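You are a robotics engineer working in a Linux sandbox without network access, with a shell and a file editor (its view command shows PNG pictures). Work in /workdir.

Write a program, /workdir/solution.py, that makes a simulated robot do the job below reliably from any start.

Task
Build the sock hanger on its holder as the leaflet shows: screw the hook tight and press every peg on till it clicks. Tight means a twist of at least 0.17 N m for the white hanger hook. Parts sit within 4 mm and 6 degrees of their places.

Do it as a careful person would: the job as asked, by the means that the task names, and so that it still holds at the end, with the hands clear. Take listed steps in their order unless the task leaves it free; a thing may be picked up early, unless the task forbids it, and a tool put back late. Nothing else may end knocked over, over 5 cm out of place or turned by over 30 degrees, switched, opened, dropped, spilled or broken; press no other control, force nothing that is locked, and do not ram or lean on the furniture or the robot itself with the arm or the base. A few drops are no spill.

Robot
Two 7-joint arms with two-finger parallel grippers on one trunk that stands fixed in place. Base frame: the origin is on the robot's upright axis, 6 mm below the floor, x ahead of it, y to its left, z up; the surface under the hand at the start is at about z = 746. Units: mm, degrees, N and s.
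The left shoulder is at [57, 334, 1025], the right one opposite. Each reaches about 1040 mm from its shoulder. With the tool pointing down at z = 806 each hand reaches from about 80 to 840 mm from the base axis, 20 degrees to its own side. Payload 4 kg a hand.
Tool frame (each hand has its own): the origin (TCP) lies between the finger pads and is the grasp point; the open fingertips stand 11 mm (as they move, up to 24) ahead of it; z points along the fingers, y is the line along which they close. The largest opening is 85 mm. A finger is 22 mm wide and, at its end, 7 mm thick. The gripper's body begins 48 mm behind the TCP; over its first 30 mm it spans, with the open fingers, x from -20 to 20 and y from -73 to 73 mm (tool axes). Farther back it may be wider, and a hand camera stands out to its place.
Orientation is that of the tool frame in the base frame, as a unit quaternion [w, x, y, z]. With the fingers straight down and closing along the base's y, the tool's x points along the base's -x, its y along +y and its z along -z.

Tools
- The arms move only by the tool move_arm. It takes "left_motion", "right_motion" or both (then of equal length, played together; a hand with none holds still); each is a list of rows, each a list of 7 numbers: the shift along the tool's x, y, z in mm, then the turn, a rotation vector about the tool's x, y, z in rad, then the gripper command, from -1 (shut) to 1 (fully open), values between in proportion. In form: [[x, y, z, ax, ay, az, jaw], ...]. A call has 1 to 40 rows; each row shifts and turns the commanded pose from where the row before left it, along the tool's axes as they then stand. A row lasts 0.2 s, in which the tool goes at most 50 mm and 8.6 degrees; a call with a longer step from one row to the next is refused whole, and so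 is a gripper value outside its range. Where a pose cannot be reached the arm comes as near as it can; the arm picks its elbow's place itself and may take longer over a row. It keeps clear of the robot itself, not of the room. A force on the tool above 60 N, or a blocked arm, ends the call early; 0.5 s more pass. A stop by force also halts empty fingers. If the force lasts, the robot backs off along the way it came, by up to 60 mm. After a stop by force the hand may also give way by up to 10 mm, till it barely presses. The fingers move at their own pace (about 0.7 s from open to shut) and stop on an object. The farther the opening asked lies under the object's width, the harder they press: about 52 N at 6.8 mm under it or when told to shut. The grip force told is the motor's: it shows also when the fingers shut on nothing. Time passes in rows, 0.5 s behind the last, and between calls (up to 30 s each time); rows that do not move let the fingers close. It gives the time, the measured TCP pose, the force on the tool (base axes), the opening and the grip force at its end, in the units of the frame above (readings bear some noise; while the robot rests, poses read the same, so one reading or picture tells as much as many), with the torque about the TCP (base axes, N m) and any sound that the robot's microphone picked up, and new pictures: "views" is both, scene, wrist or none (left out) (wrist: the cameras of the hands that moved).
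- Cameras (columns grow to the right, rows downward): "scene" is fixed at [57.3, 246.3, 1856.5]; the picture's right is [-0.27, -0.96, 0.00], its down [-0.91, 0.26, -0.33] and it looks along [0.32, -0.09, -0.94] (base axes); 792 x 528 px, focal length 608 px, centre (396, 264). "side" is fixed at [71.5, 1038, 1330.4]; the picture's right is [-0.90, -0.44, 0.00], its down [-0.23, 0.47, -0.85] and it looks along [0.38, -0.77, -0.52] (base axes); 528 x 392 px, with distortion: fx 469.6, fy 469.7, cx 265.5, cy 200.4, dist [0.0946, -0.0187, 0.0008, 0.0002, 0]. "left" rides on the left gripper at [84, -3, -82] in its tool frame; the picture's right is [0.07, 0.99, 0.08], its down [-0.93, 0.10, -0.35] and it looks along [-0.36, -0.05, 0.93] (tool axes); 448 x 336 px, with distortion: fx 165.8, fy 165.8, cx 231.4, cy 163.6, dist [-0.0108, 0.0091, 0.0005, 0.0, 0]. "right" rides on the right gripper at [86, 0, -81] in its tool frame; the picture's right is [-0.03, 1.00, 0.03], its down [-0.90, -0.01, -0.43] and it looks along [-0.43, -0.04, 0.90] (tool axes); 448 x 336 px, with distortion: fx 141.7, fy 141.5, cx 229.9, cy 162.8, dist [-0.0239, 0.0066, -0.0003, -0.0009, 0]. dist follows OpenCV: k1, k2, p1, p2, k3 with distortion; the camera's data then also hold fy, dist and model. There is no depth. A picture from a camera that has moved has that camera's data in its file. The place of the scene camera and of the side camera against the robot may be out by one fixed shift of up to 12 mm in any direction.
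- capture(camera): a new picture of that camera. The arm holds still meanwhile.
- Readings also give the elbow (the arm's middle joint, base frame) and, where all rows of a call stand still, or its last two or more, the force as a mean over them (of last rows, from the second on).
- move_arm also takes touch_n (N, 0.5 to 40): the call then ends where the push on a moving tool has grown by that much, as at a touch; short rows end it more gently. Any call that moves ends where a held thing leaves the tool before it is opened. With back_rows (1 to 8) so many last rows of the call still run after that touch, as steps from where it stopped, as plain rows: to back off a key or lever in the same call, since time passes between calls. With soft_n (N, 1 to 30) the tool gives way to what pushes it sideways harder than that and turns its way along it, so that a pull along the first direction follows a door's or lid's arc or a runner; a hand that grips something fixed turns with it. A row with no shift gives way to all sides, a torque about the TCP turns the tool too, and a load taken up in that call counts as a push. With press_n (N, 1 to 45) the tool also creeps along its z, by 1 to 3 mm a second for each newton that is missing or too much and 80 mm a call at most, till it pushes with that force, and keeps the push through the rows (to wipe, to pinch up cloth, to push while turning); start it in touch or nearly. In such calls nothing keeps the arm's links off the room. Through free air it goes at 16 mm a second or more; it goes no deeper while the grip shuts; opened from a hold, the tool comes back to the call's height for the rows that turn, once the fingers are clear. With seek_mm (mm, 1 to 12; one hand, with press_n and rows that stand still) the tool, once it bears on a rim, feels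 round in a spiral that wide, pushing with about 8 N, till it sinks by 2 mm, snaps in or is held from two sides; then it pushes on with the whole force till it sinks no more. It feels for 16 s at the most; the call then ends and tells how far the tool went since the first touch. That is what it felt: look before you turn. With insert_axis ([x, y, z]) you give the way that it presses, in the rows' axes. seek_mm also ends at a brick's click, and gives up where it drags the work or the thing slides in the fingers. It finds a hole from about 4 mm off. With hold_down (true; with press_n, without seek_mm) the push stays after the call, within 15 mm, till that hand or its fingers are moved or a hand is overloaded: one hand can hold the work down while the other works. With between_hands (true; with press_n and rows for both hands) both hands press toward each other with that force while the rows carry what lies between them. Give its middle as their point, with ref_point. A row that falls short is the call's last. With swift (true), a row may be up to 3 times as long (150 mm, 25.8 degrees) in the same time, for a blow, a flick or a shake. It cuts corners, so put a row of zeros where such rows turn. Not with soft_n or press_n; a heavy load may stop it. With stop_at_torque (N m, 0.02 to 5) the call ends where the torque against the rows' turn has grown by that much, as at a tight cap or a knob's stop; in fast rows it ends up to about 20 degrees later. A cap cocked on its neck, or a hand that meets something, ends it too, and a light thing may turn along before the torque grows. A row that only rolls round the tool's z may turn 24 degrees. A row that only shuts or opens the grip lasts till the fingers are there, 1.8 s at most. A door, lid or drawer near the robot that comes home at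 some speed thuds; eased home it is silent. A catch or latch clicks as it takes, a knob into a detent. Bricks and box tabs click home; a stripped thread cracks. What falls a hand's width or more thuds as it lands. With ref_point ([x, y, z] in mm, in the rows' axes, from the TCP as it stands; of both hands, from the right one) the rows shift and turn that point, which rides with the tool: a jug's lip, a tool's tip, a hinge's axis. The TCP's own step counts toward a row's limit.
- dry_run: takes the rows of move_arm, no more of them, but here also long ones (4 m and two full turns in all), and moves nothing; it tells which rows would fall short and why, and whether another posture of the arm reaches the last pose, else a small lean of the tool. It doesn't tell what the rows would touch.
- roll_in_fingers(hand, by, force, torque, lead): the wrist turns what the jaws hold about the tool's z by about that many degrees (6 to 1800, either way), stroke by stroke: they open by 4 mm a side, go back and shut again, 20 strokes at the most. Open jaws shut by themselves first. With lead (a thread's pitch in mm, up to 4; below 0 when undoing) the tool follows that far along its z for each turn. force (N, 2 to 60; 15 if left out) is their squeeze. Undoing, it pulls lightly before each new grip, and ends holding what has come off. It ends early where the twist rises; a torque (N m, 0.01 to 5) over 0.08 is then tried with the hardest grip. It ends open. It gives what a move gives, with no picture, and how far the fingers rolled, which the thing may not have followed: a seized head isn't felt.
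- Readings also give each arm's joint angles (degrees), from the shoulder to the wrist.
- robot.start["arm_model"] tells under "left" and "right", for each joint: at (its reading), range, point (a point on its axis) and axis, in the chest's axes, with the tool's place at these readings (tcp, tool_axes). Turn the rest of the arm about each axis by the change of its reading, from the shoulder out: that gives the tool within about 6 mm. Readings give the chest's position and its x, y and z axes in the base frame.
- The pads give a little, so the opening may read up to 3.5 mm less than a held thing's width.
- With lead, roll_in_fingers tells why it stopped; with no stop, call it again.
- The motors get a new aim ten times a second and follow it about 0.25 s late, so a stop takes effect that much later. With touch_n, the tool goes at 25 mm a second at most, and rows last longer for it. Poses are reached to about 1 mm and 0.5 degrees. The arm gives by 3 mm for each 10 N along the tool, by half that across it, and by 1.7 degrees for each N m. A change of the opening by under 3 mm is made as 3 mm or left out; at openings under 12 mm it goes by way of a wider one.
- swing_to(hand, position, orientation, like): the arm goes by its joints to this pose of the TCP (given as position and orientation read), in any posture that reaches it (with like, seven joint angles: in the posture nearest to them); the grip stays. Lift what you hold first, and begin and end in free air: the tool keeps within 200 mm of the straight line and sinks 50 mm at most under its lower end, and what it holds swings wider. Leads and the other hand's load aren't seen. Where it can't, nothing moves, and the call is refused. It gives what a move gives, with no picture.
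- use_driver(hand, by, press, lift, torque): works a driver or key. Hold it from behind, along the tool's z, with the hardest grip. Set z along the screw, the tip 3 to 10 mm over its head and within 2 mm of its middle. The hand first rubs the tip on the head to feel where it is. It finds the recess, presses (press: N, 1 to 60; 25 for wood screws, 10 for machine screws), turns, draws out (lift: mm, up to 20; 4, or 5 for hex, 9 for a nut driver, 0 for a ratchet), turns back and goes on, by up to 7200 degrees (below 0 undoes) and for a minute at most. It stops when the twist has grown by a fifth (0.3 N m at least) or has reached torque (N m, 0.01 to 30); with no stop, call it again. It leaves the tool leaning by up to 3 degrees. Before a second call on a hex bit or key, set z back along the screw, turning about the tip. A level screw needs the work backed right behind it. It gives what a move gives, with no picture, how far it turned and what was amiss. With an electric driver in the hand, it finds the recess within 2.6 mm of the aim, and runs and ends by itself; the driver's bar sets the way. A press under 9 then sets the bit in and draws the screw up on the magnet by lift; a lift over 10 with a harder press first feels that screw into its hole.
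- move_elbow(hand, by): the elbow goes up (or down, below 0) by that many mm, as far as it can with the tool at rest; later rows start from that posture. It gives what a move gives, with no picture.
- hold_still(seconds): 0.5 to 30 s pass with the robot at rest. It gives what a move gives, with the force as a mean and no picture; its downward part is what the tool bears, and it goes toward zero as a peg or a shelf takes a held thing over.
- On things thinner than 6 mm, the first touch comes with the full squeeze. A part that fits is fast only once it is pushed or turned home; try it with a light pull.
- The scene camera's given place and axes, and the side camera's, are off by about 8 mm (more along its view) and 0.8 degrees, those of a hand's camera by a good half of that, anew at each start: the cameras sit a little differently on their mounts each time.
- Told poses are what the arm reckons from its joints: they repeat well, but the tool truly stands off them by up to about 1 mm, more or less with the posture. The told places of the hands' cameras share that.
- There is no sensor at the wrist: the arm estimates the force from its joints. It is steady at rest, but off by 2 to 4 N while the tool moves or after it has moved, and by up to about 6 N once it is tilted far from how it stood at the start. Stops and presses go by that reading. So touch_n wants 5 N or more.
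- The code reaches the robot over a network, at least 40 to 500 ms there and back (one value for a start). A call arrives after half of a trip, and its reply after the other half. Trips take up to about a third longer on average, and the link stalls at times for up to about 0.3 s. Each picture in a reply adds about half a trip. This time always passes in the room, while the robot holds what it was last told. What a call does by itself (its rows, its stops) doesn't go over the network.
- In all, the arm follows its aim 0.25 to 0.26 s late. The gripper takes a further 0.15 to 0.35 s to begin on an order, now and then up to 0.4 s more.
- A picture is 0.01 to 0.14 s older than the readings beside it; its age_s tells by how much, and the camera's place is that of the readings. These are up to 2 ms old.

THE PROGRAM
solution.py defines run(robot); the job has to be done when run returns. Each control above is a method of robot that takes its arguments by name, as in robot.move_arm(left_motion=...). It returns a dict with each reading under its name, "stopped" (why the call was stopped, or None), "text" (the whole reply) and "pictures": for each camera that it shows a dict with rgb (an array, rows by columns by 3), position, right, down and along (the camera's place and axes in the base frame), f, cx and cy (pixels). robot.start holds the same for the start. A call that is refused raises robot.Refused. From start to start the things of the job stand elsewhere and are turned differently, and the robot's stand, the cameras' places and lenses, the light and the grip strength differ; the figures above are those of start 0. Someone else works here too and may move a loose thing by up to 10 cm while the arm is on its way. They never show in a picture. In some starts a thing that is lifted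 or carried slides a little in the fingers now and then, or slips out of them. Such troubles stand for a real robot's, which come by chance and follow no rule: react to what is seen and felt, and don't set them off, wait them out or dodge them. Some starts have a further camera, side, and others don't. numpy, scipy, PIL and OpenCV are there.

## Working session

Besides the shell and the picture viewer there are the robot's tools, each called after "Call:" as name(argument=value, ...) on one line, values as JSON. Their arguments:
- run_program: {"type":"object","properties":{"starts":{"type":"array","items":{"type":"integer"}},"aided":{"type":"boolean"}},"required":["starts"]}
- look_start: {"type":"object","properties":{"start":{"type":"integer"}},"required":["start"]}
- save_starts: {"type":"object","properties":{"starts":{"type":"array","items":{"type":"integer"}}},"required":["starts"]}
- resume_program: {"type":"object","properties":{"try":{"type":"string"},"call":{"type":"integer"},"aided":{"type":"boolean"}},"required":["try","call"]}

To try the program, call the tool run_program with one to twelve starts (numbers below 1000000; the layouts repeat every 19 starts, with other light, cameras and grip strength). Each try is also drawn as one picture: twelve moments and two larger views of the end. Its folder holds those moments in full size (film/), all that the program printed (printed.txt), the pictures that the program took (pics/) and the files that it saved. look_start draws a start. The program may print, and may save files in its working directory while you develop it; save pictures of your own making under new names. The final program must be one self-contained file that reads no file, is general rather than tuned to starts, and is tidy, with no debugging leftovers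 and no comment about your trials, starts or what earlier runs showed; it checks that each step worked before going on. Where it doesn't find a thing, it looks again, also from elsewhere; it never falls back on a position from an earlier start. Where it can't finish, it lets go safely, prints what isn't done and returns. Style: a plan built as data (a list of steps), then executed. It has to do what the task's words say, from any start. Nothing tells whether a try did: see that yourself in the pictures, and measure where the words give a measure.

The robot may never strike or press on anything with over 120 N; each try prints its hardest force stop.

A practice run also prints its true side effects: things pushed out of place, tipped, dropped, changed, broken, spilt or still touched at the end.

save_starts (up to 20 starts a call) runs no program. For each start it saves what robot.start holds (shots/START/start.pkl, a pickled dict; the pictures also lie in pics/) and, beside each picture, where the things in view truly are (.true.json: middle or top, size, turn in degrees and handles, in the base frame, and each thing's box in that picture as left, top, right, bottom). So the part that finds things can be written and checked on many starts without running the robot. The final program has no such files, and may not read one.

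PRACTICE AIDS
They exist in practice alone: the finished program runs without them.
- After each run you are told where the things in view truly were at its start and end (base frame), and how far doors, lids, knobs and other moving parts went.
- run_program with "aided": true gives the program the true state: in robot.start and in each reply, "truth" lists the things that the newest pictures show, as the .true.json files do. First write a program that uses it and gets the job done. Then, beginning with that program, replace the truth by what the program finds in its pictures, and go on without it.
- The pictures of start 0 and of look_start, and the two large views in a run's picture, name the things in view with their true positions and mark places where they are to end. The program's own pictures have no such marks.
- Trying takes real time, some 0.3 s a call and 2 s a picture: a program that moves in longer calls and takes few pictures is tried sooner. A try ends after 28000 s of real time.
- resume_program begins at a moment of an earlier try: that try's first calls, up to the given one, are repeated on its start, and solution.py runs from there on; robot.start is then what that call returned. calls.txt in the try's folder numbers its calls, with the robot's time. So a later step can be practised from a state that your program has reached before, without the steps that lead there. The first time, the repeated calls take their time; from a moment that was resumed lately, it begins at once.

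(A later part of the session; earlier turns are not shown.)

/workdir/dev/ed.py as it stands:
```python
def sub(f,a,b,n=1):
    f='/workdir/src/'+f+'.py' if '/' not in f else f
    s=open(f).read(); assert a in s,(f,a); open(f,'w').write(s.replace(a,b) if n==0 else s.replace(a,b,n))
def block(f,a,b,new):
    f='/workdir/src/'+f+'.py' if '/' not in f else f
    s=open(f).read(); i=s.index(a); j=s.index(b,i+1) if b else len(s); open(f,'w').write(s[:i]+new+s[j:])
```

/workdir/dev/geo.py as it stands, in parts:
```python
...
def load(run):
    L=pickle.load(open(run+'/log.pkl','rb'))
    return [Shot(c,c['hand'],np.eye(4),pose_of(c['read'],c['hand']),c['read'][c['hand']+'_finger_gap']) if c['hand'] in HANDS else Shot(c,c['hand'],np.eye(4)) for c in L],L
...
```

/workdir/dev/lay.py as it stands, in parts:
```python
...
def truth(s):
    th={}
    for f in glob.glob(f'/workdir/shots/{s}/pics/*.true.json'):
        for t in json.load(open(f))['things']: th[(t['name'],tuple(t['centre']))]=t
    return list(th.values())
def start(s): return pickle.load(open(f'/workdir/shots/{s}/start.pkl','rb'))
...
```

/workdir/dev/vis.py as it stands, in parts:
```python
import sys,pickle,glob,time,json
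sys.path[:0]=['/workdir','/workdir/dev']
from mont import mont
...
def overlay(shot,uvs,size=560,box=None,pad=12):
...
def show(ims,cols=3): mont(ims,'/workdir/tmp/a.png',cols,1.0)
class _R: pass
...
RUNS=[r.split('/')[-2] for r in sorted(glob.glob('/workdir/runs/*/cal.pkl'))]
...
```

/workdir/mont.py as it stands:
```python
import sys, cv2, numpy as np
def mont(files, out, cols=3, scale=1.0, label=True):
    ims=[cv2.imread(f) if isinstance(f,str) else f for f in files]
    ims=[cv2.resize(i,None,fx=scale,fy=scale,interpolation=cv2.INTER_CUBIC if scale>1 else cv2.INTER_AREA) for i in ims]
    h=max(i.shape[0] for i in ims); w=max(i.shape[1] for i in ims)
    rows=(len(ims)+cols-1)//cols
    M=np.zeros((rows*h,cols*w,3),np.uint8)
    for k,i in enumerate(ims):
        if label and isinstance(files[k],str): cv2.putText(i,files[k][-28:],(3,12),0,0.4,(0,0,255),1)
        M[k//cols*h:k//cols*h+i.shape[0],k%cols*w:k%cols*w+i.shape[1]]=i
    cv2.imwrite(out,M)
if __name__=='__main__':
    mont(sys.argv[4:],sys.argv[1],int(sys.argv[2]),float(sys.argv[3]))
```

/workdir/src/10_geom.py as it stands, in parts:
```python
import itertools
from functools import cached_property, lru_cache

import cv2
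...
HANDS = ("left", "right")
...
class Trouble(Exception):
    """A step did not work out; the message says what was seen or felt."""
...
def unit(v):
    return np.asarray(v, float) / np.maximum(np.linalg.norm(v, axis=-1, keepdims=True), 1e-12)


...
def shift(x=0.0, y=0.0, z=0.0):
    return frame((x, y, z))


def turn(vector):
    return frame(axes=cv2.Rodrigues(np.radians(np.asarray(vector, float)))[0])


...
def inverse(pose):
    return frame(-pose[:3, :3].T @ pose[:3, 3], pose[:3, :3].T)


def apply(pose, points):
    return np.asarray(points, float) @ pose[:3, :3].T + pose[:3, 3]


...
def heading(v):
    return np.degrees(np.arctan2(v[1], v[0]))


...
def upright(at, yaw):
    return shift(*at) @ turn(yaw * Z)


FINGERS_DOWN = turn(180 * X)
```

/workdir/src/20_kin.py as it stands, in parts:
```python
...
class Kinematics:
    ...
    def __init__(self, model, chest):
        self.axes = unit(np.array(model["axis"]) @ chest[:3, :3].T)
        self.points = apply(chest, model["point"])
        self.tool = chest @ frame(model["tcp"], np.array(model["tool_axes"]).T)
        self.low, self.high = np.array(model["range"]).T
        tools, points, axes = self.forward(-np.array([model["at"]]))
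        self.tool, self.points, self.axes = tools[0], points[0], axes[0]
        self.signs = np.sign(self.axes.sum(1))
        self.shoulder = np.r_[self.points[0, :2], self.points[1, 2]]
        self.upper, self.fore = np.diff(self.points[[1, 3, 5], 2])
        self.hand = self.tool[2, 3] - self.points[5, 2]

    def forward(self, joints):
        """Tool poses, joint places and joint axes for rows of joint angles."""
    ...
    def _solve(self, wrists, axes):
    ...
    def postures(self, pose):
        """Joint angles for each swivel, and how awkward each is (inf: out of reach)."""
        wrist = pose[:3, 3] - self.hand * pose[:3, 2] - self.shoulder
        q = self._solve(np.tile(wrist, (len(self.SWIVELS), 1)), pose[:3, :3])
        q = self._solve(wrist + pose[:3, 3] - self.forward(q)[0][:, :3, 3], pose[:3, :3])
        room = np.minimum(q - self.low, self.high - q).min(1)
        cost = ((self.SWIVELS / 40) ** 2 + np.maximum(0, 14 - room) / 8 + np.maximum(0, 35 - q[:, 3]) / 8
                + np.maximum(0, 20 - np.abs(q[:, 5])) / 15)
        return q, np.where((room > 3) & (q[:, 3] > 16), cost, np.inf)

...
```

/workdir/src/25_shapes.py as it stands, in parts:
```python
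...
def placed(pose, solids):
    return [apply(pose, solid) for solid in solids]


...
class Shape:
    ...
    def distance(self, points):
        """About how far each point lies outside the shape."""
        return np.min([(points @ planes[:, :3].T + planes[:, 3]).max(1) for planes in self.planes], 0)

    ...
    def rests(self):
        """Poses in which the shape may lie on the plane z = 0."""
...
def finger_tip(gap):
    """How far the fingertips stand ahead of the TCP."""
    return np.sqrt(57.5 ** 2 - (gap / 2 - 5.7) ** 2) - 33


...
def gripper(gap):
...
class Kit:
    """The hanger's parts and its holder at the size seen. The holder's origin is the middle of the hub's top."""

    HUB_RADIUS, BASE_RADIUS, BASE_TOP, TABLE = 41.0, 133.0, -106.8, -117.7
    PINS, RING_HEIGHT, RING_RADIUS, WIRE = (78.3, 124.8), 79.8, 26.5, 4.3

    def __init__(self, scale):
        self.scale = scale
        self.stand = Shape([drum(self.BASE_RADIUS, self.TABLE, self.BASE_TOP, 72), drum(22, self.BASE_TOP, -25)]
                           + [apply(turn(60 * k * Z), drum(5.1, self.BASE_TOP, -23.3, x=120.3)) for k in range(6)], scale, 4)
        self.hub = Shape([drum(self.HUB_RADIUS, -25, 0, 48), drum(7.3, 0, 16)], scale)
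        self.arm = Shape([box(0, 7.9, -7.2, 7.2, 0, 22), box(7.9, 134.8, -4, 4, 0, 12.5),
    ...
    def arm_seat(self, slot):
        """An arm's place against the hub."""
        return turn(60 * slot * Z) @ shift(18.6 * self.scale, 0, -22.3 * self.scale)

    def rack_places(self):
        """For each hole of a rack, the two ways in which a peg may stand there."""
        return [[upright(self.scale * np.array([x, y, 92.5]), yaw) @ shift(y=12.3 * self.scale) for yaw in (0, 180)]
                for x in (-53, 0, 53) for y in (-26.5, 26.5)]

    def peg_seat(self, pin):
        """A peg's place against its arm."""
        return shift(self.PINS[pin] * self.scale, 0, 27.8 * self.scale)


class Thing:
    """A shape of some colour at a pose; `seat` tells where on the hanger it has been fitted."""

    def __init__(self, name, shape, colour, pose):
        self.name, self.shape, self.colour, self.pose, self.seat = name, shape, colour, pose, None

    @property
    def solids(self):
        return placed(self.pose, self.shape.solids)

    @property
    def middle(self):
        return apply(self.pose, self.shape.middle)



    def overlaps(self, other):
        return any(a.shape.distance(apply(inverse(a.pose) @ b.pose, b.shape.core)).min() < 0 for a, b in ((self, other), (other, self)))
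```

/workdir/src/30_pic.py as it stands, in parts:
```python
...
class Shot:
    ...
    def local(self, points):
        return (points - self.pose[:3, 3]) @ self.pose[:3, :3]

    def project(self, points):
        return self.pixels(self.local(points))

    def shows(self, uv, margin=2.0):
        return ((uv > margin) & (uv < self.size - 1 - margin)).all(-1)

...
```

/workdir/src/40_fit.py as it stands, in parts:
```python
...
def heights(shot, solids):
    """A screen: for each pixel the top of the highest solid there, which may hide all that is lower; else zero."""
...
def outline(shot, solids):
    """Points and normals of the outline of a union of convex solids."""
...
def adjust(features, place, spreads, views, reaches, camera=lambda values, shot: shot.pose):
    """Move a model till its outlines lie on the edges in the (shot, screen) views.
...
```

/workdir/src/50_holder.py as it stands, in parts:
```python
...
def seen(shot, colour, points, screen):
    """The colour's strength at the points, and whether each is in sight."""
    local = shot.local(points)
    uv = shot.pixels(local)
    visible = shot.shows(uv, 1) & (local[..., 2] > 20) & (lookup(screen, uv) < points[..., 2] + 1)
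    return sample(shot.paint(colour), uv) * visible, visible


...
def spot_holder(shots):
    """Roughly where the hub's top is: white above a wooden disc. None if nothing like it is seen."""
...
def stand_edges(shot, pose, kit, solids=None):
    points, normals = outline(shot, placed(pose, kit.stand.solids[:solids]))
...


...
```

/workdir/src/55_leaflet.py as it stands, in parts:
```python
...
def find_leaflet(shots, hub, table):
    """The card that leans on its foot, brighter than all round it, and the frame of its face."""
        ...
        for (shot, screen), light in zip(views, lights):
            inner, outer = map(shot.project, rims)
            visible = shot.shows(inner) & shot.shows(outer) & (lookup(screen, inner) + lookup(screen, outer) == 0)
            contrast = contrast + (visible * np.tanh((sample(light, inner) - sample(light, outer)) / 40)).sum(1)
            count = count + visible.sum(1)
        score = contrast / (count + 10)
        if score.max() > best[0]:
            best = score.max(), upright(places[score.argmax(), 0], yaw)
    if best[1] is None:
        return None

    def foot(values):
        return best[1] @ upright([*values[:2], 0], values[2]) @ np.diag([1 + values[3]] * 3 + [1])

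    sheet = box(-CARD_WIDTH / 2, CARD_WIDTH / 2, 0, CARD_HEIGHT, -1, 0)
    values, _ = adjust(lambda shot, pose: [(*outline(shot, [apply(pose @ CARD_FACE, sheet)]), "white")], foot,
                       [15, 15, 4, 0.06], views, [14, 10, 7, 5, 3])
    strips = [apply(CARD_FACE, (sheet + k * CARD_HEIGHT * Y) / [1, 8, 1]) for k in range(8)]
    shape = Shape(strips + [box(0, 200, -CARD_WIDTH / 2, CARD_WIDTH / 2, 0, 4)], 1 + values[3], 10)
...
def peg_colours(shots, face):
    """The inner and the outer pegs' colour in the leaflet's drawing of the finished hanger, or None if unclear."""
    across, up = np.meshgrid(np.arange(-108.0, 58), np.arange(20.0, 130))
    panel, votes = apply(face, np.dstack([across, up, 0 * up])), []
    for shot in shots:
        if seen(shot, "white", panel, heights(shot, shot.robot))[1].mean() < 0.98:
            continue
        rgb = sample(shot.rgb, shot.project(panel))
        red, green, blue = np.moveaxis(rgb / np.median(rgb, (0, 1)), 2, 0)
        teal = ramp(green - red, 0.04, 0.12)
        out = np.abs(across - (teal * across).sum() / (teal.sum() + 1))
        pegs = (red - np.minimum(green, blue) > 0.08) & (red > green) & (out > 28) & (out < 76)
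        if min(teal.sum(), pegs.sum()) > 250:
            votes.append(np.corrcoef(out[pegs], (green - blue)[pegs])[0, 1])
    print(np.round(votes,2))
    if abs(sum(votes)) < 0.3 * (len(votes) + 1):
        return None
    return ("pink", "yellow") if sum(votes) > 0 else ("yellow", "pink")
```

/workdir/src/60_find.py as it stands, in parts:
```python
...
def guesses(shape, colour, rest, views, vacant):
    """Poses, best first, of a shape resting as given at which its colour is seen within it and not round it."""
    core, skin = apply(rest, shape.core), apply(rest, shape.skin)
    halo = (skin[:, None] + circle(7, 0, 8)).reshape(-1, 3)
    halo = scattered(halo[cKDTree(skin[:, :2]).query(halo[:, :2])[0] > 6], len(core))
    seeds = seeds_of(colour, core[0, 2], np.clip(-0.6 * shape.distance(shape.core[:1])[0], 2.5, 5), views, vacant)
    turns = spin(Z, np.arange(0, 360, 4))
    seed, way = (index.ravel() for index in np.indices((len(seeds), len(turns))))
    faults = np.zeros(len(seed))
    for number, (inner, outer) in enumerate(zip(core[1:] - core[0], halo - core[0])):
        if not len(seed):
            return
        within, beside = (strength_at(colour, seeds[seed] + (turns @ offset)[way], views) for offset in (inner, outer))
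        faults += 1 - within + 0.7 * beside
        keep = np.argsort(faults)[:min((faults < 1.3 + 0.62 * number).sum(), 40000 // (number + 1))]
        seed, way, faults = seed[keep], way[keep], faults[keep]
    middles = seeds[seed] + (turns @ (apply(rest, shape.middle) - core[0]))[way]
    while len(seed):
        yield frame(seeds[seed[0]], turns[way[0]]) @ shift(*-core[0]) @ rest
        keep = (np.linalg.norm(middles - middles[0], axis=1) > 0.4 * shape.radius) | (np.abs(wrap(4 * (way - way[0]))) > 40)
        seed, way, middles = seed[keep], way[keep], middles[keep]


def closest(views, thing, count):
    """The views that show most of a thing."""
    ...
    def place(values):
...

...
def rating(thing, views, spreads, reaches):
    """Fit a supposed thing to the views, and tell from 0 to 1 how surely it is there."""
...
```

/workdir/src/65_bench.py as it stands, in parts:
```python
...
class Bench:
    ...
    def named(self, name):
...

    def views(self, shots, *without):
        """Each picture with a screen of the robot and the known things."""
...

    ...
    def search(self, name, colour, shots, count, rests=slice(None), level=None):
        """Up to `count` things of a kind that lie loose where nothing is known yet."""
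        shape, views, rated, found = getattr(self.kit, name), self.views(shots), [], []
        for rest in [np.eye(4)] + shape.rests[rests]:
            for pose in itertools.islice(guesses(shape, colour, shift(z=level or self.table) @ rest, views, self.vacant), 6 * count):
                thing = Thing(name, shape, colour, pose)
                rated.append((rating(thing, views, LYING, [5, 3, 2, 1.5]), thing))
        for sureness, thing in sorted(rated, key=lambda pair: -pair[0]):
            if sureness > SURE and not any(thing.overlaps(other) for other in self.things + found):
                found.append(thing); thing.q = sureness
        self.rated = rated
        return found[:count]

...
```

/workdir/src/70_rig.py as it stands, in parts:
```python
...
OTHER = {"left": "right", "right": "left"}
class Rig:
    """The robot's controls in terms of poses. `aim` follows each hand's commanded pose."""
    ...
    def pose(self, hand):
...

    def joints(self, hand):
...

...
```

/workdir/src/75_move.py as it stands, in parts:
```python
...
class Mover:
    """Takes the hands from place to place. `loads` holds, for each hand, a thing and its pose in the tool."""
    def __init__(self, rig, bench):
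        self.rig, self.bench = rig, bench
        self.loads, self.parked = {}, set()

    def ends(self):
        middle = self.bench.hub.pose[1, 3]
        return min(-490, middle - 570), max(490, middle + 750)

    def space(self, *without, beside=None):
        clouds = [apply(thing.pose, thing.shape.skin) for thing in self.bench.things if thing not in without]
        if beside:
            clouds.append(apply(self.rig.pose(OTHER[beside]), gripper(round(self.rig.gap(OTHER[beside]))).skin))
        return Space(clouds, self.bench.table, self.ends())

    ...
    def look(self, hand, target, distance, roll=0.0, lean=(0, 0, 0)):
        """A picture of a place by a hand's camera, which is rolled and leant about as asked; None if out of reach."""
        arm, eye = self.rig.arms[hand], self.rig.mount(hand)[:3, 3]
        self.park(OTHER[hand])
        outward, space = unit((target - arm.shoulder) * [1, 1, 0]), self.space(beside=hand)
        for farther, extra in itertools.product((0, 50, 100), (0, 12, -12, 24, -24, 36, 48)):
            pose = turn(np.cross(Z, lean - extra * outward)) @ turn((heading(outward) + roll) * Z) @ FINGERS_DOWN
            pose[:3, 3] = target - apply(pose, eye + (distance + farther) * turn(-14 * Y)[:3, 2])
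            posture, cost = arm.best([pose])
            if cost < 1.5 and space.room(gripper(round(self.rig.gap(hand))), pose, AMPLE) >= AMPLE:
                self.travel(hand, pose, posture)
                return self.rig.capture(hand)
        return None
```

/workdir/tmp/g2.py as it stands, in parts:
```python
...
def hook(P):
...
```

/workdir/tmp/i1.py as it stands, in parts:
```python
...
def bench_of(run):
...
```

```bash
cd /workdir && python - <<'E'
import sys; sys.path.insert(0,'/workdir/dev')
from ed import *
sub('55_leaflet','    print(np.round(votes,2))\n','')
sub('60_find','40000 // (number + 1)','100000 // (number + 1)')
sub('65_bench','6 * count)','6 + 4 * count)')
E
cat > tmp/i2.py <<'E'
__name__='x'; exec(open('tmp/i1.py').read())
ims=[]
for run in RUNS:
    rig,H,b,face=bench_of(run); t=time.time(); c,f2=find_leaflet(H,b.hub.pose[:3,3],b.table); print(run,round(time.time()-t,1),f2[:3,3]-face[:3,3],round(heading(f2[:3,0])-heading(face[:3,0]),1),np.linalg.norm(f2[:3,0]).round(3),np.linalg.norm(face[:3,0]).round(3))
    if run in RUNS[-2:]:
        for s in [H[i] for i in (2,7,18,19)]: ims.append(overlay(s,[s.project(apply(c.pose,c.shape.corners)),s.project(apply(b.leaflet.pose,b.leaflet.shape.corners))],size=400,box=[[0,0],[448,336]],pad=0))
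show(ims,4)
b.things+=[Thing(n,getattr(b.kit,n),c,p) for n,c,p in pickle.load(open(f'runs/{run}/found.pkl','rb'))]
V=b.views(H); sh=b.kit.hook; rest=shift(z=b.table)@sh.rests[0]; t=time.time()
print([np.round(apply(g,sh.middle)[:2]).tolist() for g in itertools.islice(guesses(sh,'plastic',rest,V,b.vacant),12)],time.time()-t)
E
python tmp/i2.py
```

```text
012_start0 2.5 [-0.26 -1.1   0.  ] 0.0 0.922 0.901
012_start13 2.4 [-10.08  -8.04   0.  ] 0.8 1.0 1.005
013_start1 2.3 [ 7.1  -0.73  0.  ] -0.1 1.007 0.991
014_start11 2.4 [-7.61  6.76  0.  ] -0.5 0.942 0.935
014_start12 2.5 [10.16 -1.44  0.  ] -0.7 1.008 1.001
014_start15 2.4 [ 3.56 31.11  0.  ] 0.1 0.966 0.908
014_start2 2.4 [-3.25  5.63  0.  ] 1.1 0.984 0.938
014_start5 2.3 [-23.62   8.76   0.  ] -0.7 0.906 0.885
014_start9 2.3 [ -1.96 -12.82   0.  ] 0.2 0.9 0.894
[[823.0, -159.0], [359.0, 270.0], [755.0, -152.0], [792.0, -156.0], [61.0, -319.0], [723.0, -148.0], [150.0, 464.0], [85.0, 466.0], [127.0, 462.0], [84.0, -352.0], [156.0, 461.0], [175.0, 495.0]] 2.6599912643432617
```

View /workdir/tmp/a.png

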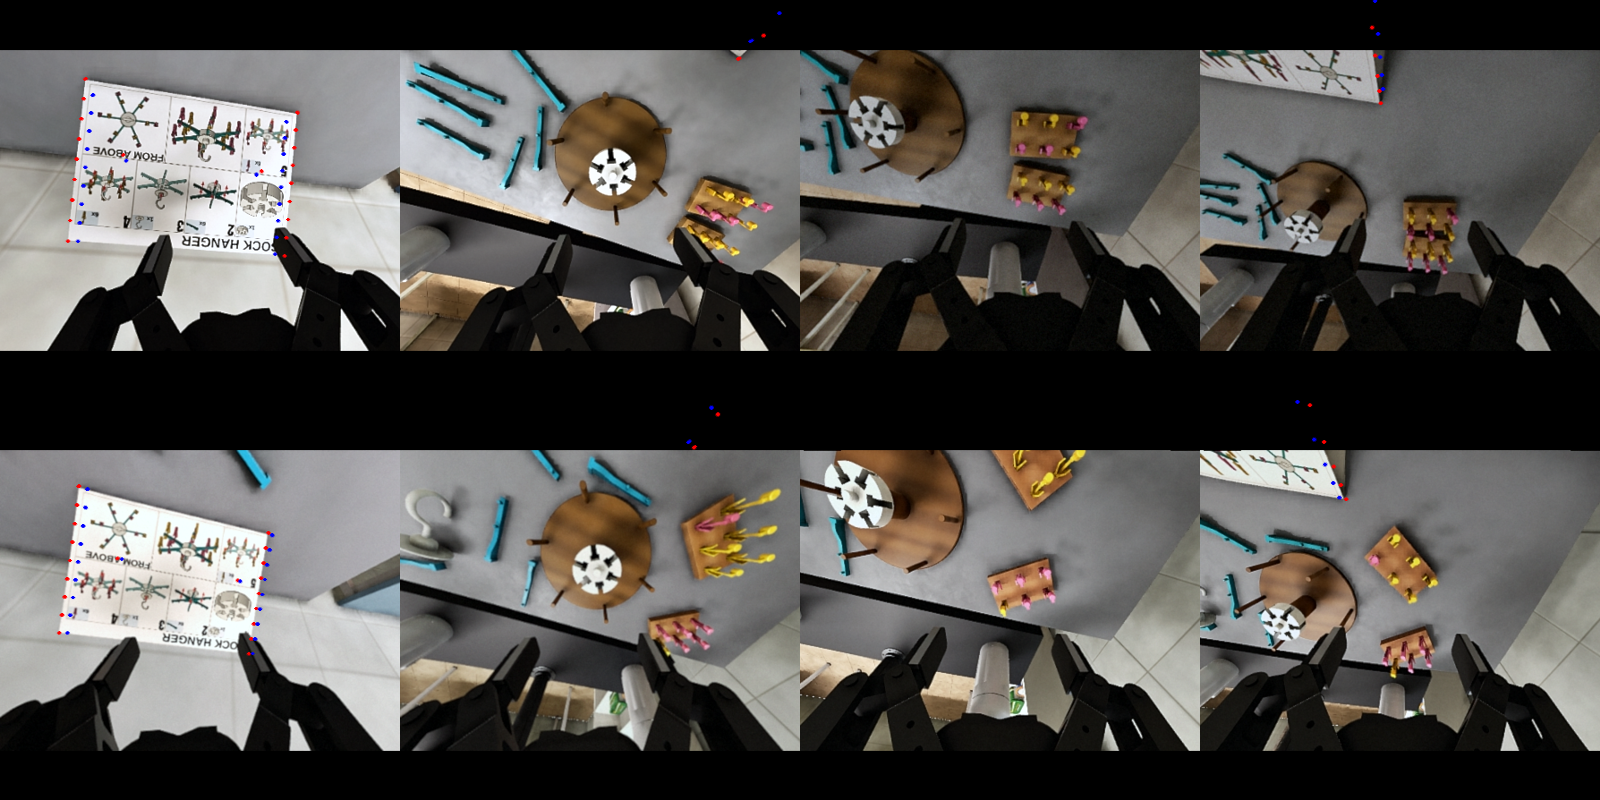

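```bash
cd /workdir
cat dev/e6.py dev/e7.py; for r in 008 009; do cut -c1-200 runs/${r}_start0/out.txt | tail -22; done; python - <<'E'
exec(open('/workdir/dev/vis.py').read())
from lay import start
print(start(0)['arm_model']['left']['range'])
__name__='x'; exec(open('tmp/i1.py').read())
for run in RUNS:
    rig,H,b,face=bench_of(run); b.things+=[Thing(n,getattr(b.kit,n),c,p) for n,c,p in pickle.load(open(f'runs/{run}/found.pkl','rb'))]; o=[]
    for a in b.named('arm'):
        v,q=adjust(lambda s,p:[(*outline(s,placed(p,a.shape.solids)),'teal')],lambda v:a.pose@upright(v[:3],v[3])@np.diag([1+v[4]]*3+[1]),[3,3,2,2,.05],closest(b.views(H,a),a,6),[2,1.5,1.5]); o.append([v[4]*100,v[2]])
    print(run,round(b.kit.scale,3),np.median(o,0),np.std(o,0),'pegz',np.mean([(p.pose[2,3]-b.table)/b.kit.scale for p in b.named('peg')]).round(1), np.mean([t['size'][0] for t in truth(int(run.split('start')[1])) if 'arm' in t['name']])/134.8)
E
```

```text
def run(robot):
    b=Ex(robot); h='left'
    H=shift(0,-.3,0)@HUB
    G=shift(z=106.3+11)@FINGERS_DOWN
    b.go(h,shift(z=80)@b.aim[h],jaw(40))
    z=8.5; yaw=73.4
    def at(yaw,z): return upright(H[:3,3]+[0,0,z],yaw)@G
    for stroke in range(8):
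        c=[(b.kin[h].best([at(y-a,z) for a in (0,60,120,180)])[1],y) for y in(yaw,yaw+180)]; y=min(c)[1]
        if stroke==0: b.swing(h,at(y,z+35))
        else:
            b.go(h,at(y-90,z+35),jaw(40),ang=23);b.go(h,at(y,z+35),jaw(40),ang=23)
        b.snap(h,'top')
        b.go(h,at(y,z),jaw(40),step=15); b.go(h,at(y,z),-1)
        for a in range(30,181,30):
            b.go(h,at(y-a,z-1-a/360*3),-1,ang=6,stop_at_torque=0.2)
            if b.last['stopped']: break
        if b.last['stopped']: break
        z-=1.5
        b.go(h,b.aim[h],jaw(40)); b.go(h,at(y-180,z+35),jaw(40))
    print('yaw',heading(b.pose(h)[:3,0])); b.snap(h,'tight')
    for i in range(14):
        b.go(h,b.aim[h]@turn(4*Z),-1,ang=2,rest=2); print('yaw',heading(b.pose(h)[:3,0]))
    b.save()
def run(robot):
    b=Ex(robot); h='left'
    def tr():
        c=b.snap(h,'t'); print('yaw',round(heading(b.pose(h)[:3,0]),1),[(t['yaw']) for t in c['truth'] if 'hook' in t['name']],[t['centre'] for t in c['truth'] if 'arm' in t['name']][0])
    for i in range(8):
        b.go(h,b.aim[h]@turn(4*Z),-1,ang=2,rest=2); tr()
    for i in range(2):
        b.go(h,b.aim[h]@turn(-4*Z),-1,ang=2,rest=2); tr()
    b.go(h,b.aim[h],jaw(40)); tr()
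    b.go(h,shift(z=50)@b.aim[h],jaw(40),rest=1); tr()
    b.save()
go left 319.3 [454.1, 158.7, 982.9] err [ 0.1  0.6 -0.2] 0.5 F [1.0, 1.3, 1.3] T [-0.19, 0.19, 0.16] gap 8.3 51.2 j [ 72  38  81  96 -38  80  55] []
yaw -39.87816151195591
go left 320.6 [454.1, 158.7, 982.9] err [ 0.1  0.6 -0.2] 0.6 F [1.1, 1.5, 0.9] T [-0.12, 0.29, 0.12] gap 8.3 51.9 j [ 71  37  80  96 -37  79  58] []
yaw -43.794347619918284
go left 322.0 [453.8, 159.1, 983.0] err [-0.2  1.  -0.1] 1.2 F [-0.2, 1.0, 0.9] T [-0.22, 0.01, 0.54] gap 8.6 51.9 j [ 71  37  79  96 -37  78  61] []
yaw -47.18005830257912
go left 323.4 [453.8, 159.0, 983.0] err [-0.2  0.9 -0.1] 1.8 F [1.6, 0.9, 1.0] T [-0.21, 0.26, 0.8] gap 9.4 51.6 j [ 71  37  79  96 -37  78  64] []
yaw -50.567033161465986
go left 324.7 [453.8, 159.0, 983.1] err [-0.2  0.9  0. ] 2.0 F [0.7, -0.6, 0.5] T [0.05, 0.05, 1.0] gap 10.4 51.3 j [ 71  36  78  96 -36  78  67] []
yaw -54.41182726258258
go left 326.1 [453.9, 159.0, 983.1] err [-0.1  0.9  0. ] 2.6 F [1.1, 0.5, -0.1] T [-0.12, 0.26, 1.23] gap 11.5 51.6 j [ 70  35  77  96 -35  77  70] []
yaw -57.797443736326635
go left 327.5 [453.9, 158.9, 983.2] err [-0.1  0.8  0.1] 2.4 F [-0.6, 0.6, 0.8] T [-0.29, -0.04, 1.25] gap 13.3 51.8 j [ 70  35  75  96 -34  76  73] []
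yaw -62.005325317011746
go left 329.0 [453.9, 158.9, 983.2] err [-0.1  0.8  0.1] 2.7 F [-0.5, 0.7, 0.6] T [-0.23, 0.05, 1.38] gap 14.8 50.8 j [ 70  34  74  96 -33  76  76] []
yaw -65.66324563795916
go left 330.4 [453.9, 158.8, 983.3] err [-0.1  0.7  0.2] 2.9 F [0.1, 0.8, 0.4] T [-0.38, 0.08, 1.51] gap 15.8 51.8 j [ 70  34  74  96 -33  76  80] []
yaw -69.4766067525442
go left 331.8 [453.9, 158.8, 983.2] err [-0.1  0.7  0.1] 3.2 F [0.0, 1.0, 0.6] T [-0.28, 0.07, 1.77] gap 17.6 51.9 j [ 69  33  73  96 -32  75  83] []
yaw -73.16650310840548
go left 333.1 [453.9, 158.8, 983.1] err [-0.1  0.7  0. ] 3.7 F [-0.6, -0.6, 1.0] T [0.01, -0.05, 1.88] gap 19.1 51.8 j [ 69  32  72  96 -32  75  86] []
yaw -76.67507222203625
go left 316.3 [454.1, 158.6, 983.0] err [ 0.1  0.5 -0.1] 0.4 F [0.8, 1.4, 0.6] T [-0.14, 0.26, 0.05] gap 8.3 51.9 j [ 72  39  83  96 -39  81  48] []
yaw -31.8 [148.0] [449.0, 73.0, 851.0]
go left 317.8 [453.8, 158.9, 983.0] err [-0.2  0.8 -0.1] 0.1 F [1.1, 1.0, 0.7] T [0.0, 0.21, 0.12] gap 8.3 51.7 j [ 72  39  82  96 -39  80  52] []
yaw -36.1 [144.0] [449.0, 73.0, 851.0]
go left 319.5 [453.8, 158.9, 982.9] err [-0.2  0.8 -0.2] 0.3 F [0.1, 0.9, -0.1] T [-0.07, 0.08, 0.05] gap 8.3 51.5 j [ 72  38  81  96 -38  80  55] []
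yaw -40.0 [140.0] [449.0, 73.0, 851.0]
go left 320.9 [453.8, 158.9, 982.9] err [-0.2  0.8 -0.2] 0.5 F [0.5, 1.5, 0.8] T [-0.14, 0.19, 0.02] gap 8.3 51.5 j [ 71  37  80  96 -37  79  58] []
yaw -43.8 [136.0] [449.0, 73.0, 851.0]
go left 322.4 [453.7, 159.2, 982.9] err [-0.3  1.1 -0.2] 1.1 F [0.5, 1.3, 0.2] T [-0.22, 0.13, 0.49] gap 8.6 51.6 j [ 71  37  79  96 -37  78  61] []
yaw -47.2 [134.0] [447.0, 73.0, 851.0]
go left 323.9 [453.7, 159.1, 982.9] err [-0.3  1.  -0.2] 1.8 F [0.5, 1.0, 0.3] T [-0.3, 0.15, 0.73] gap 9.4 51.6 j [ 71  37  79  96 -37  78  64] []
yaw -50.4 [131.0] [443.0, 74.0, 850.0]
go left 325.3 [453.7, 159.1, 983.0] err [-0.3  1.  -0.1] 2.1 F [0.6, 1.4, 1.8] T [-0.28, 0.18, 0.87] gap 10.4 52.0 j [ 71  36  78  96 -36  78  67] []
yaw -54.2 [131.0] [441.0, 74.0, 850.0]
go left 327.0 [453.7, 159.0, 983.1] err [-0.3  0.9  0. ] 1.3 F [0.1, 0.0, 1.6] T [-0.05, 0.01, 0.7] gap 9.4 51.8 j [ 71  36  78  96 -36  78  64] []
yaw -50.9 [131.0] [442.0, 74.0, 850.0]
go left 328.5 [453.7, 159.2, 983.1] err [-0.3  1.1  0. ] 0.9 F [0.5, 0.1, 0.3] T [0.01, 0.13, 0.47] gap 8.6 52.0 j [ 71  37  79  96 -37  78  61] []
yaw -47.4 [133.0] [445.0, 74.0, 850.0]
go left 329.9 [453.6, 158.8, 983.1] err [-0.4  0.7  0. ] 0.3 F [1.3, 1.1, -0.1] T [-0.09, 0.24, -0.05] gap 40.3 0.1 j [ 71  37  79  96 -37  78  62] []
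yaw -48.4 [135.0] [445.0, 74.0, 850.0]
go left 331.2 [454.4, 158.6, 1033.3] err [0.4 0.5 0.2] 0.2 F [1.1, 0.6, 0.3] T [-0.01, 0.18, -0.05] gap 40.3 0.0 j [ 72  34  81  90 -34  85  59] []
yaw -48.3 [135.0] [445.0, 74.0, 850.0]
[[-175.0, 175.0], [-126.0, 126.0], [-175.0, 175.0], [2.0, 145.0], [-175.0, 175.0], [-117.0, 117.0], [-175.0, 175.0]]
012_start0 1.0 [-0.86  1.26] [0.33 0.37] pegz 92.9 1.0014836795252224
012_start13 0.925 [-0.73  0.59] [0.34 0.28] pegz 93.1 0.9272997032640948
013_start1 0.96 [-0.23  0.28] [0.3  0.28] pegz 93.2 0.9643916913946586
014_start11 0.991 [-0.59  0.84] [0.26 0.38] pegz 93.1 0.9940652818991097
014_start12 0.905 [-0.87  0.99] [0.31 0.4 ] pegz 93.0 0.9050445103857566
014_start15 1.009 [-0.36  0.2 ] [0.32 0.45] pegz 92.9 1.016320474777448
014_start2 0.95 [-0.34  0.76] [0.27 0.4 ] pegz 93.1 0.9569732937685459
014_start5 0.946 [-0.38  1.14] [0.38 0.5 ] pegz 93.0 0.9495548961424332
014_start9 1.0 [-0.82  0.67] [0.48 0.4 ] pegz 92.6 1.0014836795252224
```

```bash
cd /workdir && python - <<'E'
import sys; sys.path.insert(0,'/workdir/dev')
from ed import *
sub('25_shapes','-106.8, -117.7','-106.8, -117.2')
sub('10_geom','import itertools\n','import itertools\nfrom collections import Counter, namedtuple\n')
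sub('20_kin','''        q = self._solve(wrist + pose[:3, 3] - self.forward(q)[0][:, :3, 3], pose[:3, :3])''','''        tools, joints, _ = self.forward(q)
        q = self._solve(wrist + pose[:3, 3] - tools[:, :3, 3], pose[:3, :3])''')
sub('20_kin','(room > 3) & (q[:, 3] > 16)','(room > 3) & (q[:, 3] > 16) & (joints[:, 3:, 1].min(1) > self.rightmost)')
sub('20_kin','        self.hand = self.tool[2, 3] - self.points[5, 2]\n','        self.hand = self.tool[2, 3] - self.points[5, 2]\n        self.rightmost = -np.inf\n')
sub('75_move','''        self.loads, self.parked = {}, set()

    def ends(self):
        middle = self.bench.hub.pose[1, 3]
        return min(-490, middle - 570), max(490, middle + 750)
''','''        self.loads, self.parked = {}, set()
        self.ends = min(-490, bench.hub.pose[1, 3] - 600), max(490, bench.hub.pose[1, 3] + 750)
        rig.arms["right"].rightmost = self.ends[0] + 55
''')
sub('75_move','self.ends())','self.ends)')
sub('75_move','unit((target - arm.shoulder) * [1, 1, 0]), self.space(beside=hand)','unit((target - arm.shoulder) * [1, 1, 0]), self.space(beside=hand)')
sub('25_shapes','''class Thing:''','''class Seat:
    """A part's place on the thing that takes it."""

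    def __init__(self, parent, offset):
        self.parent, self.offset = parent, offset

    @property
    def pose(self):
        return self.parent.pose @ self.offset


class Thing:''')
sub('25_shapes','`seat` tells where on the hanger it has been fitted','`seat` is where on the hanger it has been fitted')
E
cat > src/65_bench.py <<'E'


# ---------------------------------------------------------------- what stands on the table

STOCK = [("rack", "warm", 2), ("arm", "teal", 6), ("peg", "yellow", 6), ("peg", "pink", 6), ("hook", "plastic", 1)]
LYING, STANDING = [4, 4, 0.5, 2, 0.5, 5], [1.5, 1.5, 0.5, 1, 1, 2]
SURE = 0.62


class Bench:
    """The things known to be on the table, and ways to find the others."""

    def __init__(self, holder, scale, shots):
        self.kit = Kit(scale)
        self.table = holder[2, 3] + scale * Kit.TABLE
        self.stand, self.hub = Thing("holder", self.kit.stand, "wood", holder), Thing("hub", self.kit.hub, "white", holder)
        self.leaflet, self.face = find_leaflet(shots, holder[:3, 3], self.table)
        self.things = [self.stand, self.hub, self.leaflet]

    def named(self, name, colour=None):
        return [thing for thing in self.things if thing.name == name and colour in (None, thing.colour)]

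    def missing(self):
        counts = [(name, colour, count - len(self.named(name, colour))) for name, colour, count in STOCK]
        return [entry for entry in counts if entry[2] > 0]

    def views(self, shots, *without):
        """Each picture with a screen of the robot and the known things."""
        solids = [solid for thing in self.things if thing not in without for solid in thing.solids]
        for shot in shots:
            shot.woods = [thing.solids[0] for thing in self.named("rack") + [self.stand]]
        return [(shot, heights(shot, shot.robot + solids)) for shot in shots]

    def vacant(self, places):
        """Those places that lie in the work area and off the leaflet."""
        inside = (np.abs(places[:, :2] - self.hub.pose[:2, 3] - [40, 0]) < [360, 620]).all(1) & (places[:, 0] > 200)
        footprint = cKDTree(apply(self.leaflet.pose, self.leaflet.shape.skin)[:, :2])
        return places[inside & (footprint.query(places[:, :2])[0] > 20)]

    def search(self, name, colour, shots, count):
        """Add up to `count` things of a kind that lie loose on the table, trying the usual ways to lie first."""
        shape = getattr(self.kit, name)
        for rests in ([np.eye(4)] + shape.rests[:3], shape.rests[3:]) if name != "rack" else ([np.eye(4)],):
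            views = self.views(shots)
            tried = [Thing(name, shape, colour, pose) for rest in rests if count for pose in
                     itertools.islice(guesses(shape, colour, shift(z=self.table) @ rest, views, self.vacant), 4 + 4 * count)]
            ratings = [rating(thing, views, LYING, [5, 3, 2, 1.5]) for thing in tried]
            for best in np.argsort(ratings)[::-1]:
                if count and ratings[best] > SURE and not any(map(tried[best].overlaps, self.things)):
                    self.things.append(tried[best])
                    count -= 1

    def search_rack(self, rack, shots):
        """Add the pegs that stand in a rack's holes."""
        places = [[rack.pose @ way for way in ways] for ways in self.kit.rack_places()]
        for ways in places:
            tried = [Thing("peg", self.kit.peg, colour, pose) for colour in ("yellow", "pink") for pose in ways]
            if any(map(tried[0].overlaps, self.named("peg"))):
                continue
            others = [solid for other in places if other is not ways for solid in placed(other[0], self.kit.peg.solids[2:])]
            views = [(shot, np.maximum(screen, heights(shot, others))) for shot, screen in self.views(shots)]
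            ratings = [rating(peg, views, STANDING, [2.5, 1.5, 1.5]) for peg in tried]
            if max(ratings) > 0.5:
                self.things.append(tried[np.argmax(ratings)])

    def take_stock(self, shots):
        """Look for all that is missing."""
        self.search("rack", "warm", shots, 2 - len(self.named("rack")))
        for rack in self.named("rack") if len(self.named("peg")) < 12 else ():
            self.search_rack(rack, shots)
        for name, colour, count in self.missing():
            self.search(name, colour, shots, count)

    def forget_moved(self, shot, *held):
        """Forget the loose things whose place is in plain sight and empty."""
        for thing in [thing for thing in self.things[3:] if not thing.seat and thing not in held]:
            if np.linalg.norm(shot.local(thing.middle)) < 330 and shot.shows(shot.project(thing.middle), 20):
                strength, visible = seen(shot, thing.colour, apply(thing.pose, thing.shape.core), self.views([shot], thing)[0][1])
                if visible.mean() > 0.6 and strength.sum() < 0.2 * visible.sum():
                    self.things.remove(thing)
E
cat > src/80_plan.py <<'E'


# ---------------------------------------------------------------- choosing part, hand, grasp and seat

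Grasp = namedtuple("Grasp", "pose width cost")
Carry = namedtuple("Carry", "thing seat hand grasp choice")
HOVER, PLAY, BARRED = 45.0, 16.0, 100.0
LIFT = {"arm": 50.0, "hook": 50.0, "peg": 100.0}


def pinches(at, width, cost, tilts, beyond=lambda slant: 0.0):
    """Grasps that close along the y axis of `at`, with the camera on its +x side and the tips `beyond` its origin."""
    return [Grasp(at @ turn(tilt * Y) @ shift(z=finger_tip(width) - beyond(np.radians(abs(tilt)))) @ FINGERS_DOWN, width,
                  cost + (tilt / 40) ** 2 + max(tilt, 0) / 40) for tilt in tilts]


@lru_cache(maxsize=None)
def grasps(kit, name):
    """The ways to hold a part so that it can be fitted, as poses of the tool against it."""
    size, tilts, found = kit.scale, (0, -12, -24, -36, -48, -58, 12, 24, 36), []
    for side in (0, 180):
        if name == "arm":
            for x, cost in ((42, 0), (54, 0.3), (101, 2)):
                found += pinches(upright((x * size, 0, 3), side), 8 * size, cost + (180 - side) / 200, tilts,
                                 lambda slant: -11 * np.tan(slant))
        elif name == "peg":
            found += pinches(upright((0, -3.6 * size, -7.5 * size), side), 20.2 * size, side / 900, tilts, lambda slant: 7.5 * size)
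            found += pinches(upright((0, 0, -12.5 * size), side + 90), 13 * size, 1.0, (0, -12, -24, -34, 12, 24),
                             lambda slant: -11 * np.tan(slant))
        else:
            for angle in range(-84, 85, 12):
                wire = shift(z=Kit.RING_HEIGHT * size) @ turn(angle * Y) @ shift(z=Kit.RING_RADIUS * size)
                found += pinches(wire @ turn(side * Z), 2 * Kit.WIRE * size, (angle / 80) ** 2, [0], lambda slant: 13.5)
    skin = getattr(kit, name).skin
    return [grasp for grasp in found if gripper(round(grasp.width + 4)).distance(apply(inverse(grasp.pose), skin)).min() > 0]


def strokes(name, tool):
    """The tool's poses on its way straight down to a part or a seat."""
    return [shift(z=rise) @ tool for rise in (LIFT[name], LIFT[name] / 3, 0)]


class Planner:
    def __init__(self, mover):
        self.mover, self.arms = mover, mover.rig.arms
        self.failures = Counter()

    def costs(self, name, place, space):
        """For each grasp and hand: how awkward it is at a part or seat, and the wrist's roll there."""
        options = grasps(self.mover.bench.kit, name)
        costs, rolls = np.full((len(options), 2), BARRED), np.zeros((len(options), 2))
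        for number, grasp in enumerate(options):
            path = strokes(name, place.pose @ grasp.pose)
            for side, hand in enumerate(HANDS):
                posture, cost = self.arms[hand].best(path[::2])
                costs[number, side], rolls[number, side] = min(cost + 1.5 * self.failures[place, (number, side)], BARRED), posture[6]
            if costs[number].min() < BARRED:
                room = min([space.room(gripper(round(grasp.width + PLAY)), pose) for pose in path]
                           + [space.room(gripper(round(grasp.width)), path[-1])])
                costs[number] += max(0, 7 - room) / 4 + (room < 1) * BARRED / 4 + (1 + path[-1][2, 2])
        return costs, rolls

    def choose(self, things, seats):
        """The next carry, such that the other things can still reach the other seats."""
        name, mover = things[0].name, self.mover
        picks = np.array([self.costs(name, thing, mover.space(thing)) for thing in things])[:, None]
        puts = np.array([self.costs(name, seat, mover.space(*[seat.parent] * (name == "peg"))) for seat in seats])[None]
        costs = (picks + puts)[:, :, 0] + np.abs(picks - puts)[:, :, 1] / 300
        costs += [0.4 * (hand in mover.parked) for hand in HANDS]
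        least = costs.min((2, 3))
        pairs = [pair for pair in zip(*linear_sum_assignment(least ** 1.5)) if least[pair] < BARRED / 4]
        if not pairs:
            raise Trouble(f"no hand can take a loose {name} to a free seat")

        def carry(pair):
            number, side = map(int, np.unravel_index(costs[pair].argmin(), costs[pair].shape))
            return Carry(things[pair[0]], seats[pair[1]], HANDS[side], grasps(mover.bench.kit, name)[number], (number, side))

        def turn_in_line(pair):
            """Parts that the hanger will overhang go first, then those of the hand that is at work, the awkward ones first."""
            thing = things[pair[0]]
            reach = np.linalg.norm(apply(thing.pose, thing.shape.core)[:, :2] - mover.bench.hub.pose[:2, 3], axis=1).min()
            return min(reach, 200) if name == "arm" else 0, carry(pair).hand in mover.parked, -least[pair]

        self.last = least[min(pairs, key=turn_in_line)], len(pairs)
        return carry(min(pairs, key=turn_in_line))
E
python - <<'E'
import sys; sys.path.insert(0,'/workdir/dev')
from ed import *
sub('55_leaflet','''    if best[1] is None:
        return None
''','''    if best[1] is None:
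        raise Trouble("the leaflet is not in sight")
''')
E
cat > tmp/j1.py <<'E'
# approximate layouts from start pictures + truth -> tmp/lay.pkl
exec(open('dev/vis.py').read())
from lay import truth,start
out={}
for s in list(range(19))[int(sys.argv[1])::2]:
    r=_R(); r.start=start(s); rig=Rig(r); S=[rig.shot(c,p) for c,p in r.start['pictures'].items()]; T=truth(s)
    A=[t for t in T if 'arm' in t['name']]; sc=np.mean([t['size'][0] for t in A])/134.8; table=np.mean([t['foot_top_z'][0] for t in A])
    hub=spot_holder(S); hub[2]=table-sc*Kit.TABLE; kit=Kit(sc); sh=[x for x in S if x.name=='scene'][0]
    arms=[upright([*t['centre'][:2],table],t['yaw'])@shift(-67.4*sc) for t in A]
    V=[(x,heights(x,x.robot)) for x in S]
    v,q=adjust(lambda x,p:[stand_edges(x,p,kit,1)],lambda v:shift(*hub)@shift(*v),[15,15],V,[18,14,10,7,5]); hub[:2]+=v
    b=Bench(upright(hub,17*s),sc,S)
    pegs=[upright([*t['centre'][:2],table+92.5*sc],t['yaw'])@shift(0,5.55*sc) for t in T if 'peg' in t['name']]
    h=[t for t in T if 'hook' in t['name']]
    hk=None
    if h:
        h=h[0]; hk=shift(z=table)@turn(h['yaw']*Z)@(turn(94.3*Y) if h.get('tilt',0)>45 else np.eye(4)); hk[2,3]+=table-apply(hk,kit.hook.corners)[:,2].min(); hk[:2,3]+=(h['centre']-apply(hk,kit.hook.middle))[:2]
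    out[s]=dict(hub=b.hub.pose,sc=sc,arms=arms,pegs=pegs,hook=hk,card=(b.leaflet.shape.solids,b.leaflet.pose))
    print(s,hub.round(),len(arms),len(pegs),hk is not None)
pickle.dump(out,open(f'tmp/lay{sys.argv[1]}.pkl','wb'))
E
export OMP_NUM_THREADS=1 OPENBLAS_NUM_THREADS=1; (python tmp/j1.py 0 > tmp/o0 2>&1 & python tmp/j1.py 1 > tmp/o1 2>&1; wait); cat tmp/o0 tmp/o1 | tr -d "'" | paste - - -
cat > tmp/j2.py <<'E'
exec(open('dev/vis.py').read())
from lay import start
for s,L in pickle.load(open(f'tmp/lay{sys.argv[1]}.pkl','rb')).items():
    if len(sys.argv)>2 and str(s) not in sys.argv[2:]: continue
    r=_R(); r.start=start(s); rig=Rig(r)
    find_leaflet=lambda *a:(Thing('leaflet',Shape(L['card'][0],1,10),'white',L['card'][1]),None)
    b=Bench(L['hub'],L['sc'],[]); k=b.kit
    b.things+=[Thing('arm',k.arm,'teal',p) for p in L['arms']]+[Thing('peg',k.peg,'pink',p) for p in L['pegs']]+[Thing('hook',k.hook,'plastic',p) for p in [L['hook']] if p is not None]
    m=Mover(rig,b); P=Planner(m); t0=time.time(); o=[]
    def do(name,seats,things):
        while seats and things:
            try: c=P.choose(things,seats)
            except Trouble: o.append(f'FAIL{len(things)}'); break
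            o.append(f'{c.hand[0]}{P.last[0]:.1f}'); c.thing.pose=c.seat.pose; c.thing.seat=c.seat; things.remove(c.thing); seats.remove(c.seat); m.parked={OTHER[c.hand]}
        o.append('|')
    do('arm',[Seat(b.hub,k.arm_seat(i)) for i in range(6)],b.named('arm'))
    for a in b.named('arm'): b.things.remove(a)
    b.things+=[Thing('arm',k.arm,'teal',b.hub.pose@k.arm_seat(i)) for i in range(6)]
    do('hook',[Seat(b.hub,upright((0,0,8.5),y)) for y in range(0,360,20)],b.named('hook'))
    pegs=b.named('peg')
    for pin in (0,1):
        use=[Thing('peg',k.peg,'pink',p) for p in (L['pegs'][:6] if pin==0 else L['pegs'][-6:])]
        b.things=[t for t in b.things if t.name!='peg' or t.seat or not any(t.overlaps(u) for u in use)]+use
        do('peg',[Seat(a,k.peg_seat(pin)) for a in b.named('arm')],use)
    print(s,f'{time.time()-t0:.0f}s',*o)
E
(python tmp/j2.py 0 > tmp/o0 2>&1 & python tmp/j2.py 1 > tmp/o1 2>&1; wait); cat tmp/o0 tmp/o1
```

```text
0 [457. 161. 863.] 6 9 True	2 [431.  26. 850.] 6 9 True	4 [431. 165. 854.] 6 9 True
6 [440.   4. 859.] 6 9 True	8 [469.  57. 849.] 6 9 True	10 [496.  -3. 860.] 6 9 True
12 [476.  68. 836.] 6 9 True	14 [630. -18. 869.] 6 9 True	16 [431. -17. 848.] 6 9 True
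18 [479. -36. 846.] 6 9 True	1 [609.  -8. 863.] 6 9 True	3 [395. 135. 848.] 6 9 True
5 [434. -77. 848.] 6 9 True	7 [414.  33. 850.] 6 9 True	9 [406. -30. 852.] 6 9 True
11 [537.  54. 855.] 6 9 True	13 [ 644. -100.  856.] 6 9 True	15 [413. -40. 865.] 6 9 True
17 [449.  48. 864.] 6 9 True		
0 31s l0.2 l0.4 l0.1 l0.3 l0.2 l0.1 | l1.1 | l0.7 l0.6 l0.4 l0.2 l0.1 l0.1 | l0.6 l0.4 l0.4 l0.3 l0.2 l0.1 |
2 34s l0.6 r0.5 r0.1 r0.3 r0.2 l0.4 | l1.2 | l1.5 l0.5 l0.5 l0.3 l0.2 l0.1 | l0.5 l0.4 l0.2 l0.2 l0.1 l0.1 |
4 31s l0.5 l0.2 l0.2 l0.1 l0.1 l0.0 | l1.3 | l0.5 l0.4 l0.3 l0.2 l0.2 l0.2 | l0.5 l0.3 l0.2 l0.2 l0.2 l0.1 |
6 34s r0.4 r0.1 r0.3 r0.4 r0.1 l0.6 | r1.1 | r0.4 r0.4 r0.3 r0.3 r0.2 r0.0 | r0.4 r0.4 r0.3 r0.3 r0.1 r0.1 |
8 31s l0.3 l0.2 l0.1 l0.1 l0.1 r0.4 | l1.5 | l0.6 l0.4 l0.4 l0.3 l0.2 l0.1 | l0.6 l0.6 l0.5 l0.5 l0.3 l0.3 |
10 34s l0.2 l0.1 l0.5 l0.3 l0.1 l0.1 | l0.9 | l0.7 l0.4 l0.4 l0.2 r0.7 r0.2 | r0.5 r0.4 r0.4 r0.2 r0.1 r0.1 |
12 31s l0.0 l0.3 l0.1 l0.4 l0.2 l0.2 | r1.2 | r0.5 r0.2 r0.0 l0.6 l0.2 l0.0 | l0.5 l0.2 l0.2 l0.1 l0.0 l0.0 |
14 26s r0.0 l1.3 l0.6 l0.2 l0.2 l0.2 | l0.8 | l0.2 l0.1 r1.6 r0.7 r0.2 r0.1 | r1.3 r0.5 r0.5 r0.2 r0.1 l0.6 |
16 34s r0.3 r0.0 r0.3 r0.4 r0.2 r0.1 | r0.9 | r0.4 r0.3 r0.0 l0.7 l0.2 l0.0 | l0.5 l0.3 l0.2 l0.2 l0.1 l0.0 |
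18 33s r0.2 r0.1 r0.3 r0.3 r0.3 l0.4 | r1.6 | r0.4 r0.4 r0.3 r0.2 l0.6 l0.0 | l0.5 l0.3 l0.3 l0.2 l0.2 l0.0 |
1 27s r0.2 r0.4 r0.3 r0.2 l0.6 l0.1 | r1.1 | r1.3 r0.2 l2.4 l0.7 l0.4 l0.1 | l0.7 l0.5 l0.4 l0.3 l0.3 r0.5 |
3 30s r0.6 r0.1 l0.9 l0.6 l0.2 l0.1 | l0.9 | l0.4 l0.4 l0.3 l0.1 l0.1 l0.0 | l0.3 l0.2 l0.1 l0.1 l0.1 l0.0 |
5 34s r0.3 r0.1 r0.2 r0.2 r0.1 r0.1 | l1.4 | l0.5 r0.9 r0.4 r0.2 r0.1 r0.1 | r0.5 r0.3 r0.3 r0.2 r0.1 r0.1 |
7 33s l0.0 l0.4 l0.1 l0.3 l0.2 l0.0 | l1.2 | l0.6 l0.5 l0.5 l0.4 l0.3 l0.1 | l0.6 l0.4 l0.4 l0.2 l0.2 l0.1 |
9 33s r0.2 r1.3 r0.1 r0.0 r0.1 l0.4 | l1.0 | l0.6 l0.4 l0.3 l0.1 r0.7 r0.0 | r0.5 r0.4 r0.3 r0.2 r0.1 r0.1 |
11 32s l0.0 l0.3 l0.1 l0.2 l0.2 l0.2 | l0.0 | l0.5 l0.5 l0.4 l0.3 l0.3 l0.2 | l0.5 l0.4 l0.4 l0.3 l0.3 l0.1 |
13 26s r0.1 r0.3 r0.3 r0.1 l0.9 l0.3 | r1.2 | r0.6 r0.4 r0.3 r0.0 l0.8 l0.1 | l0.7 l0.3 l0.2 l0.1 r0.7 r0.0 |
15 32s r0.0 r0.1 r0.1 r0.0 l0.5 l0.1 | r1.2 | r0.3 r0.2 r0.2 r0.1 l0.6 l0.0 | l0.3 l0.2 l0.2 l0.2 l0.1 l0.0 |
17 31s r1.0 r0.5 r0.4 r0.3 r0.2 l0.4 | FAIL1 | l0.5 l0.3 l0.2 l0.1 l0.1 r0.4 | r0.2 r0.0 l0.8 l0.3 l0.1 l0.0 |
```

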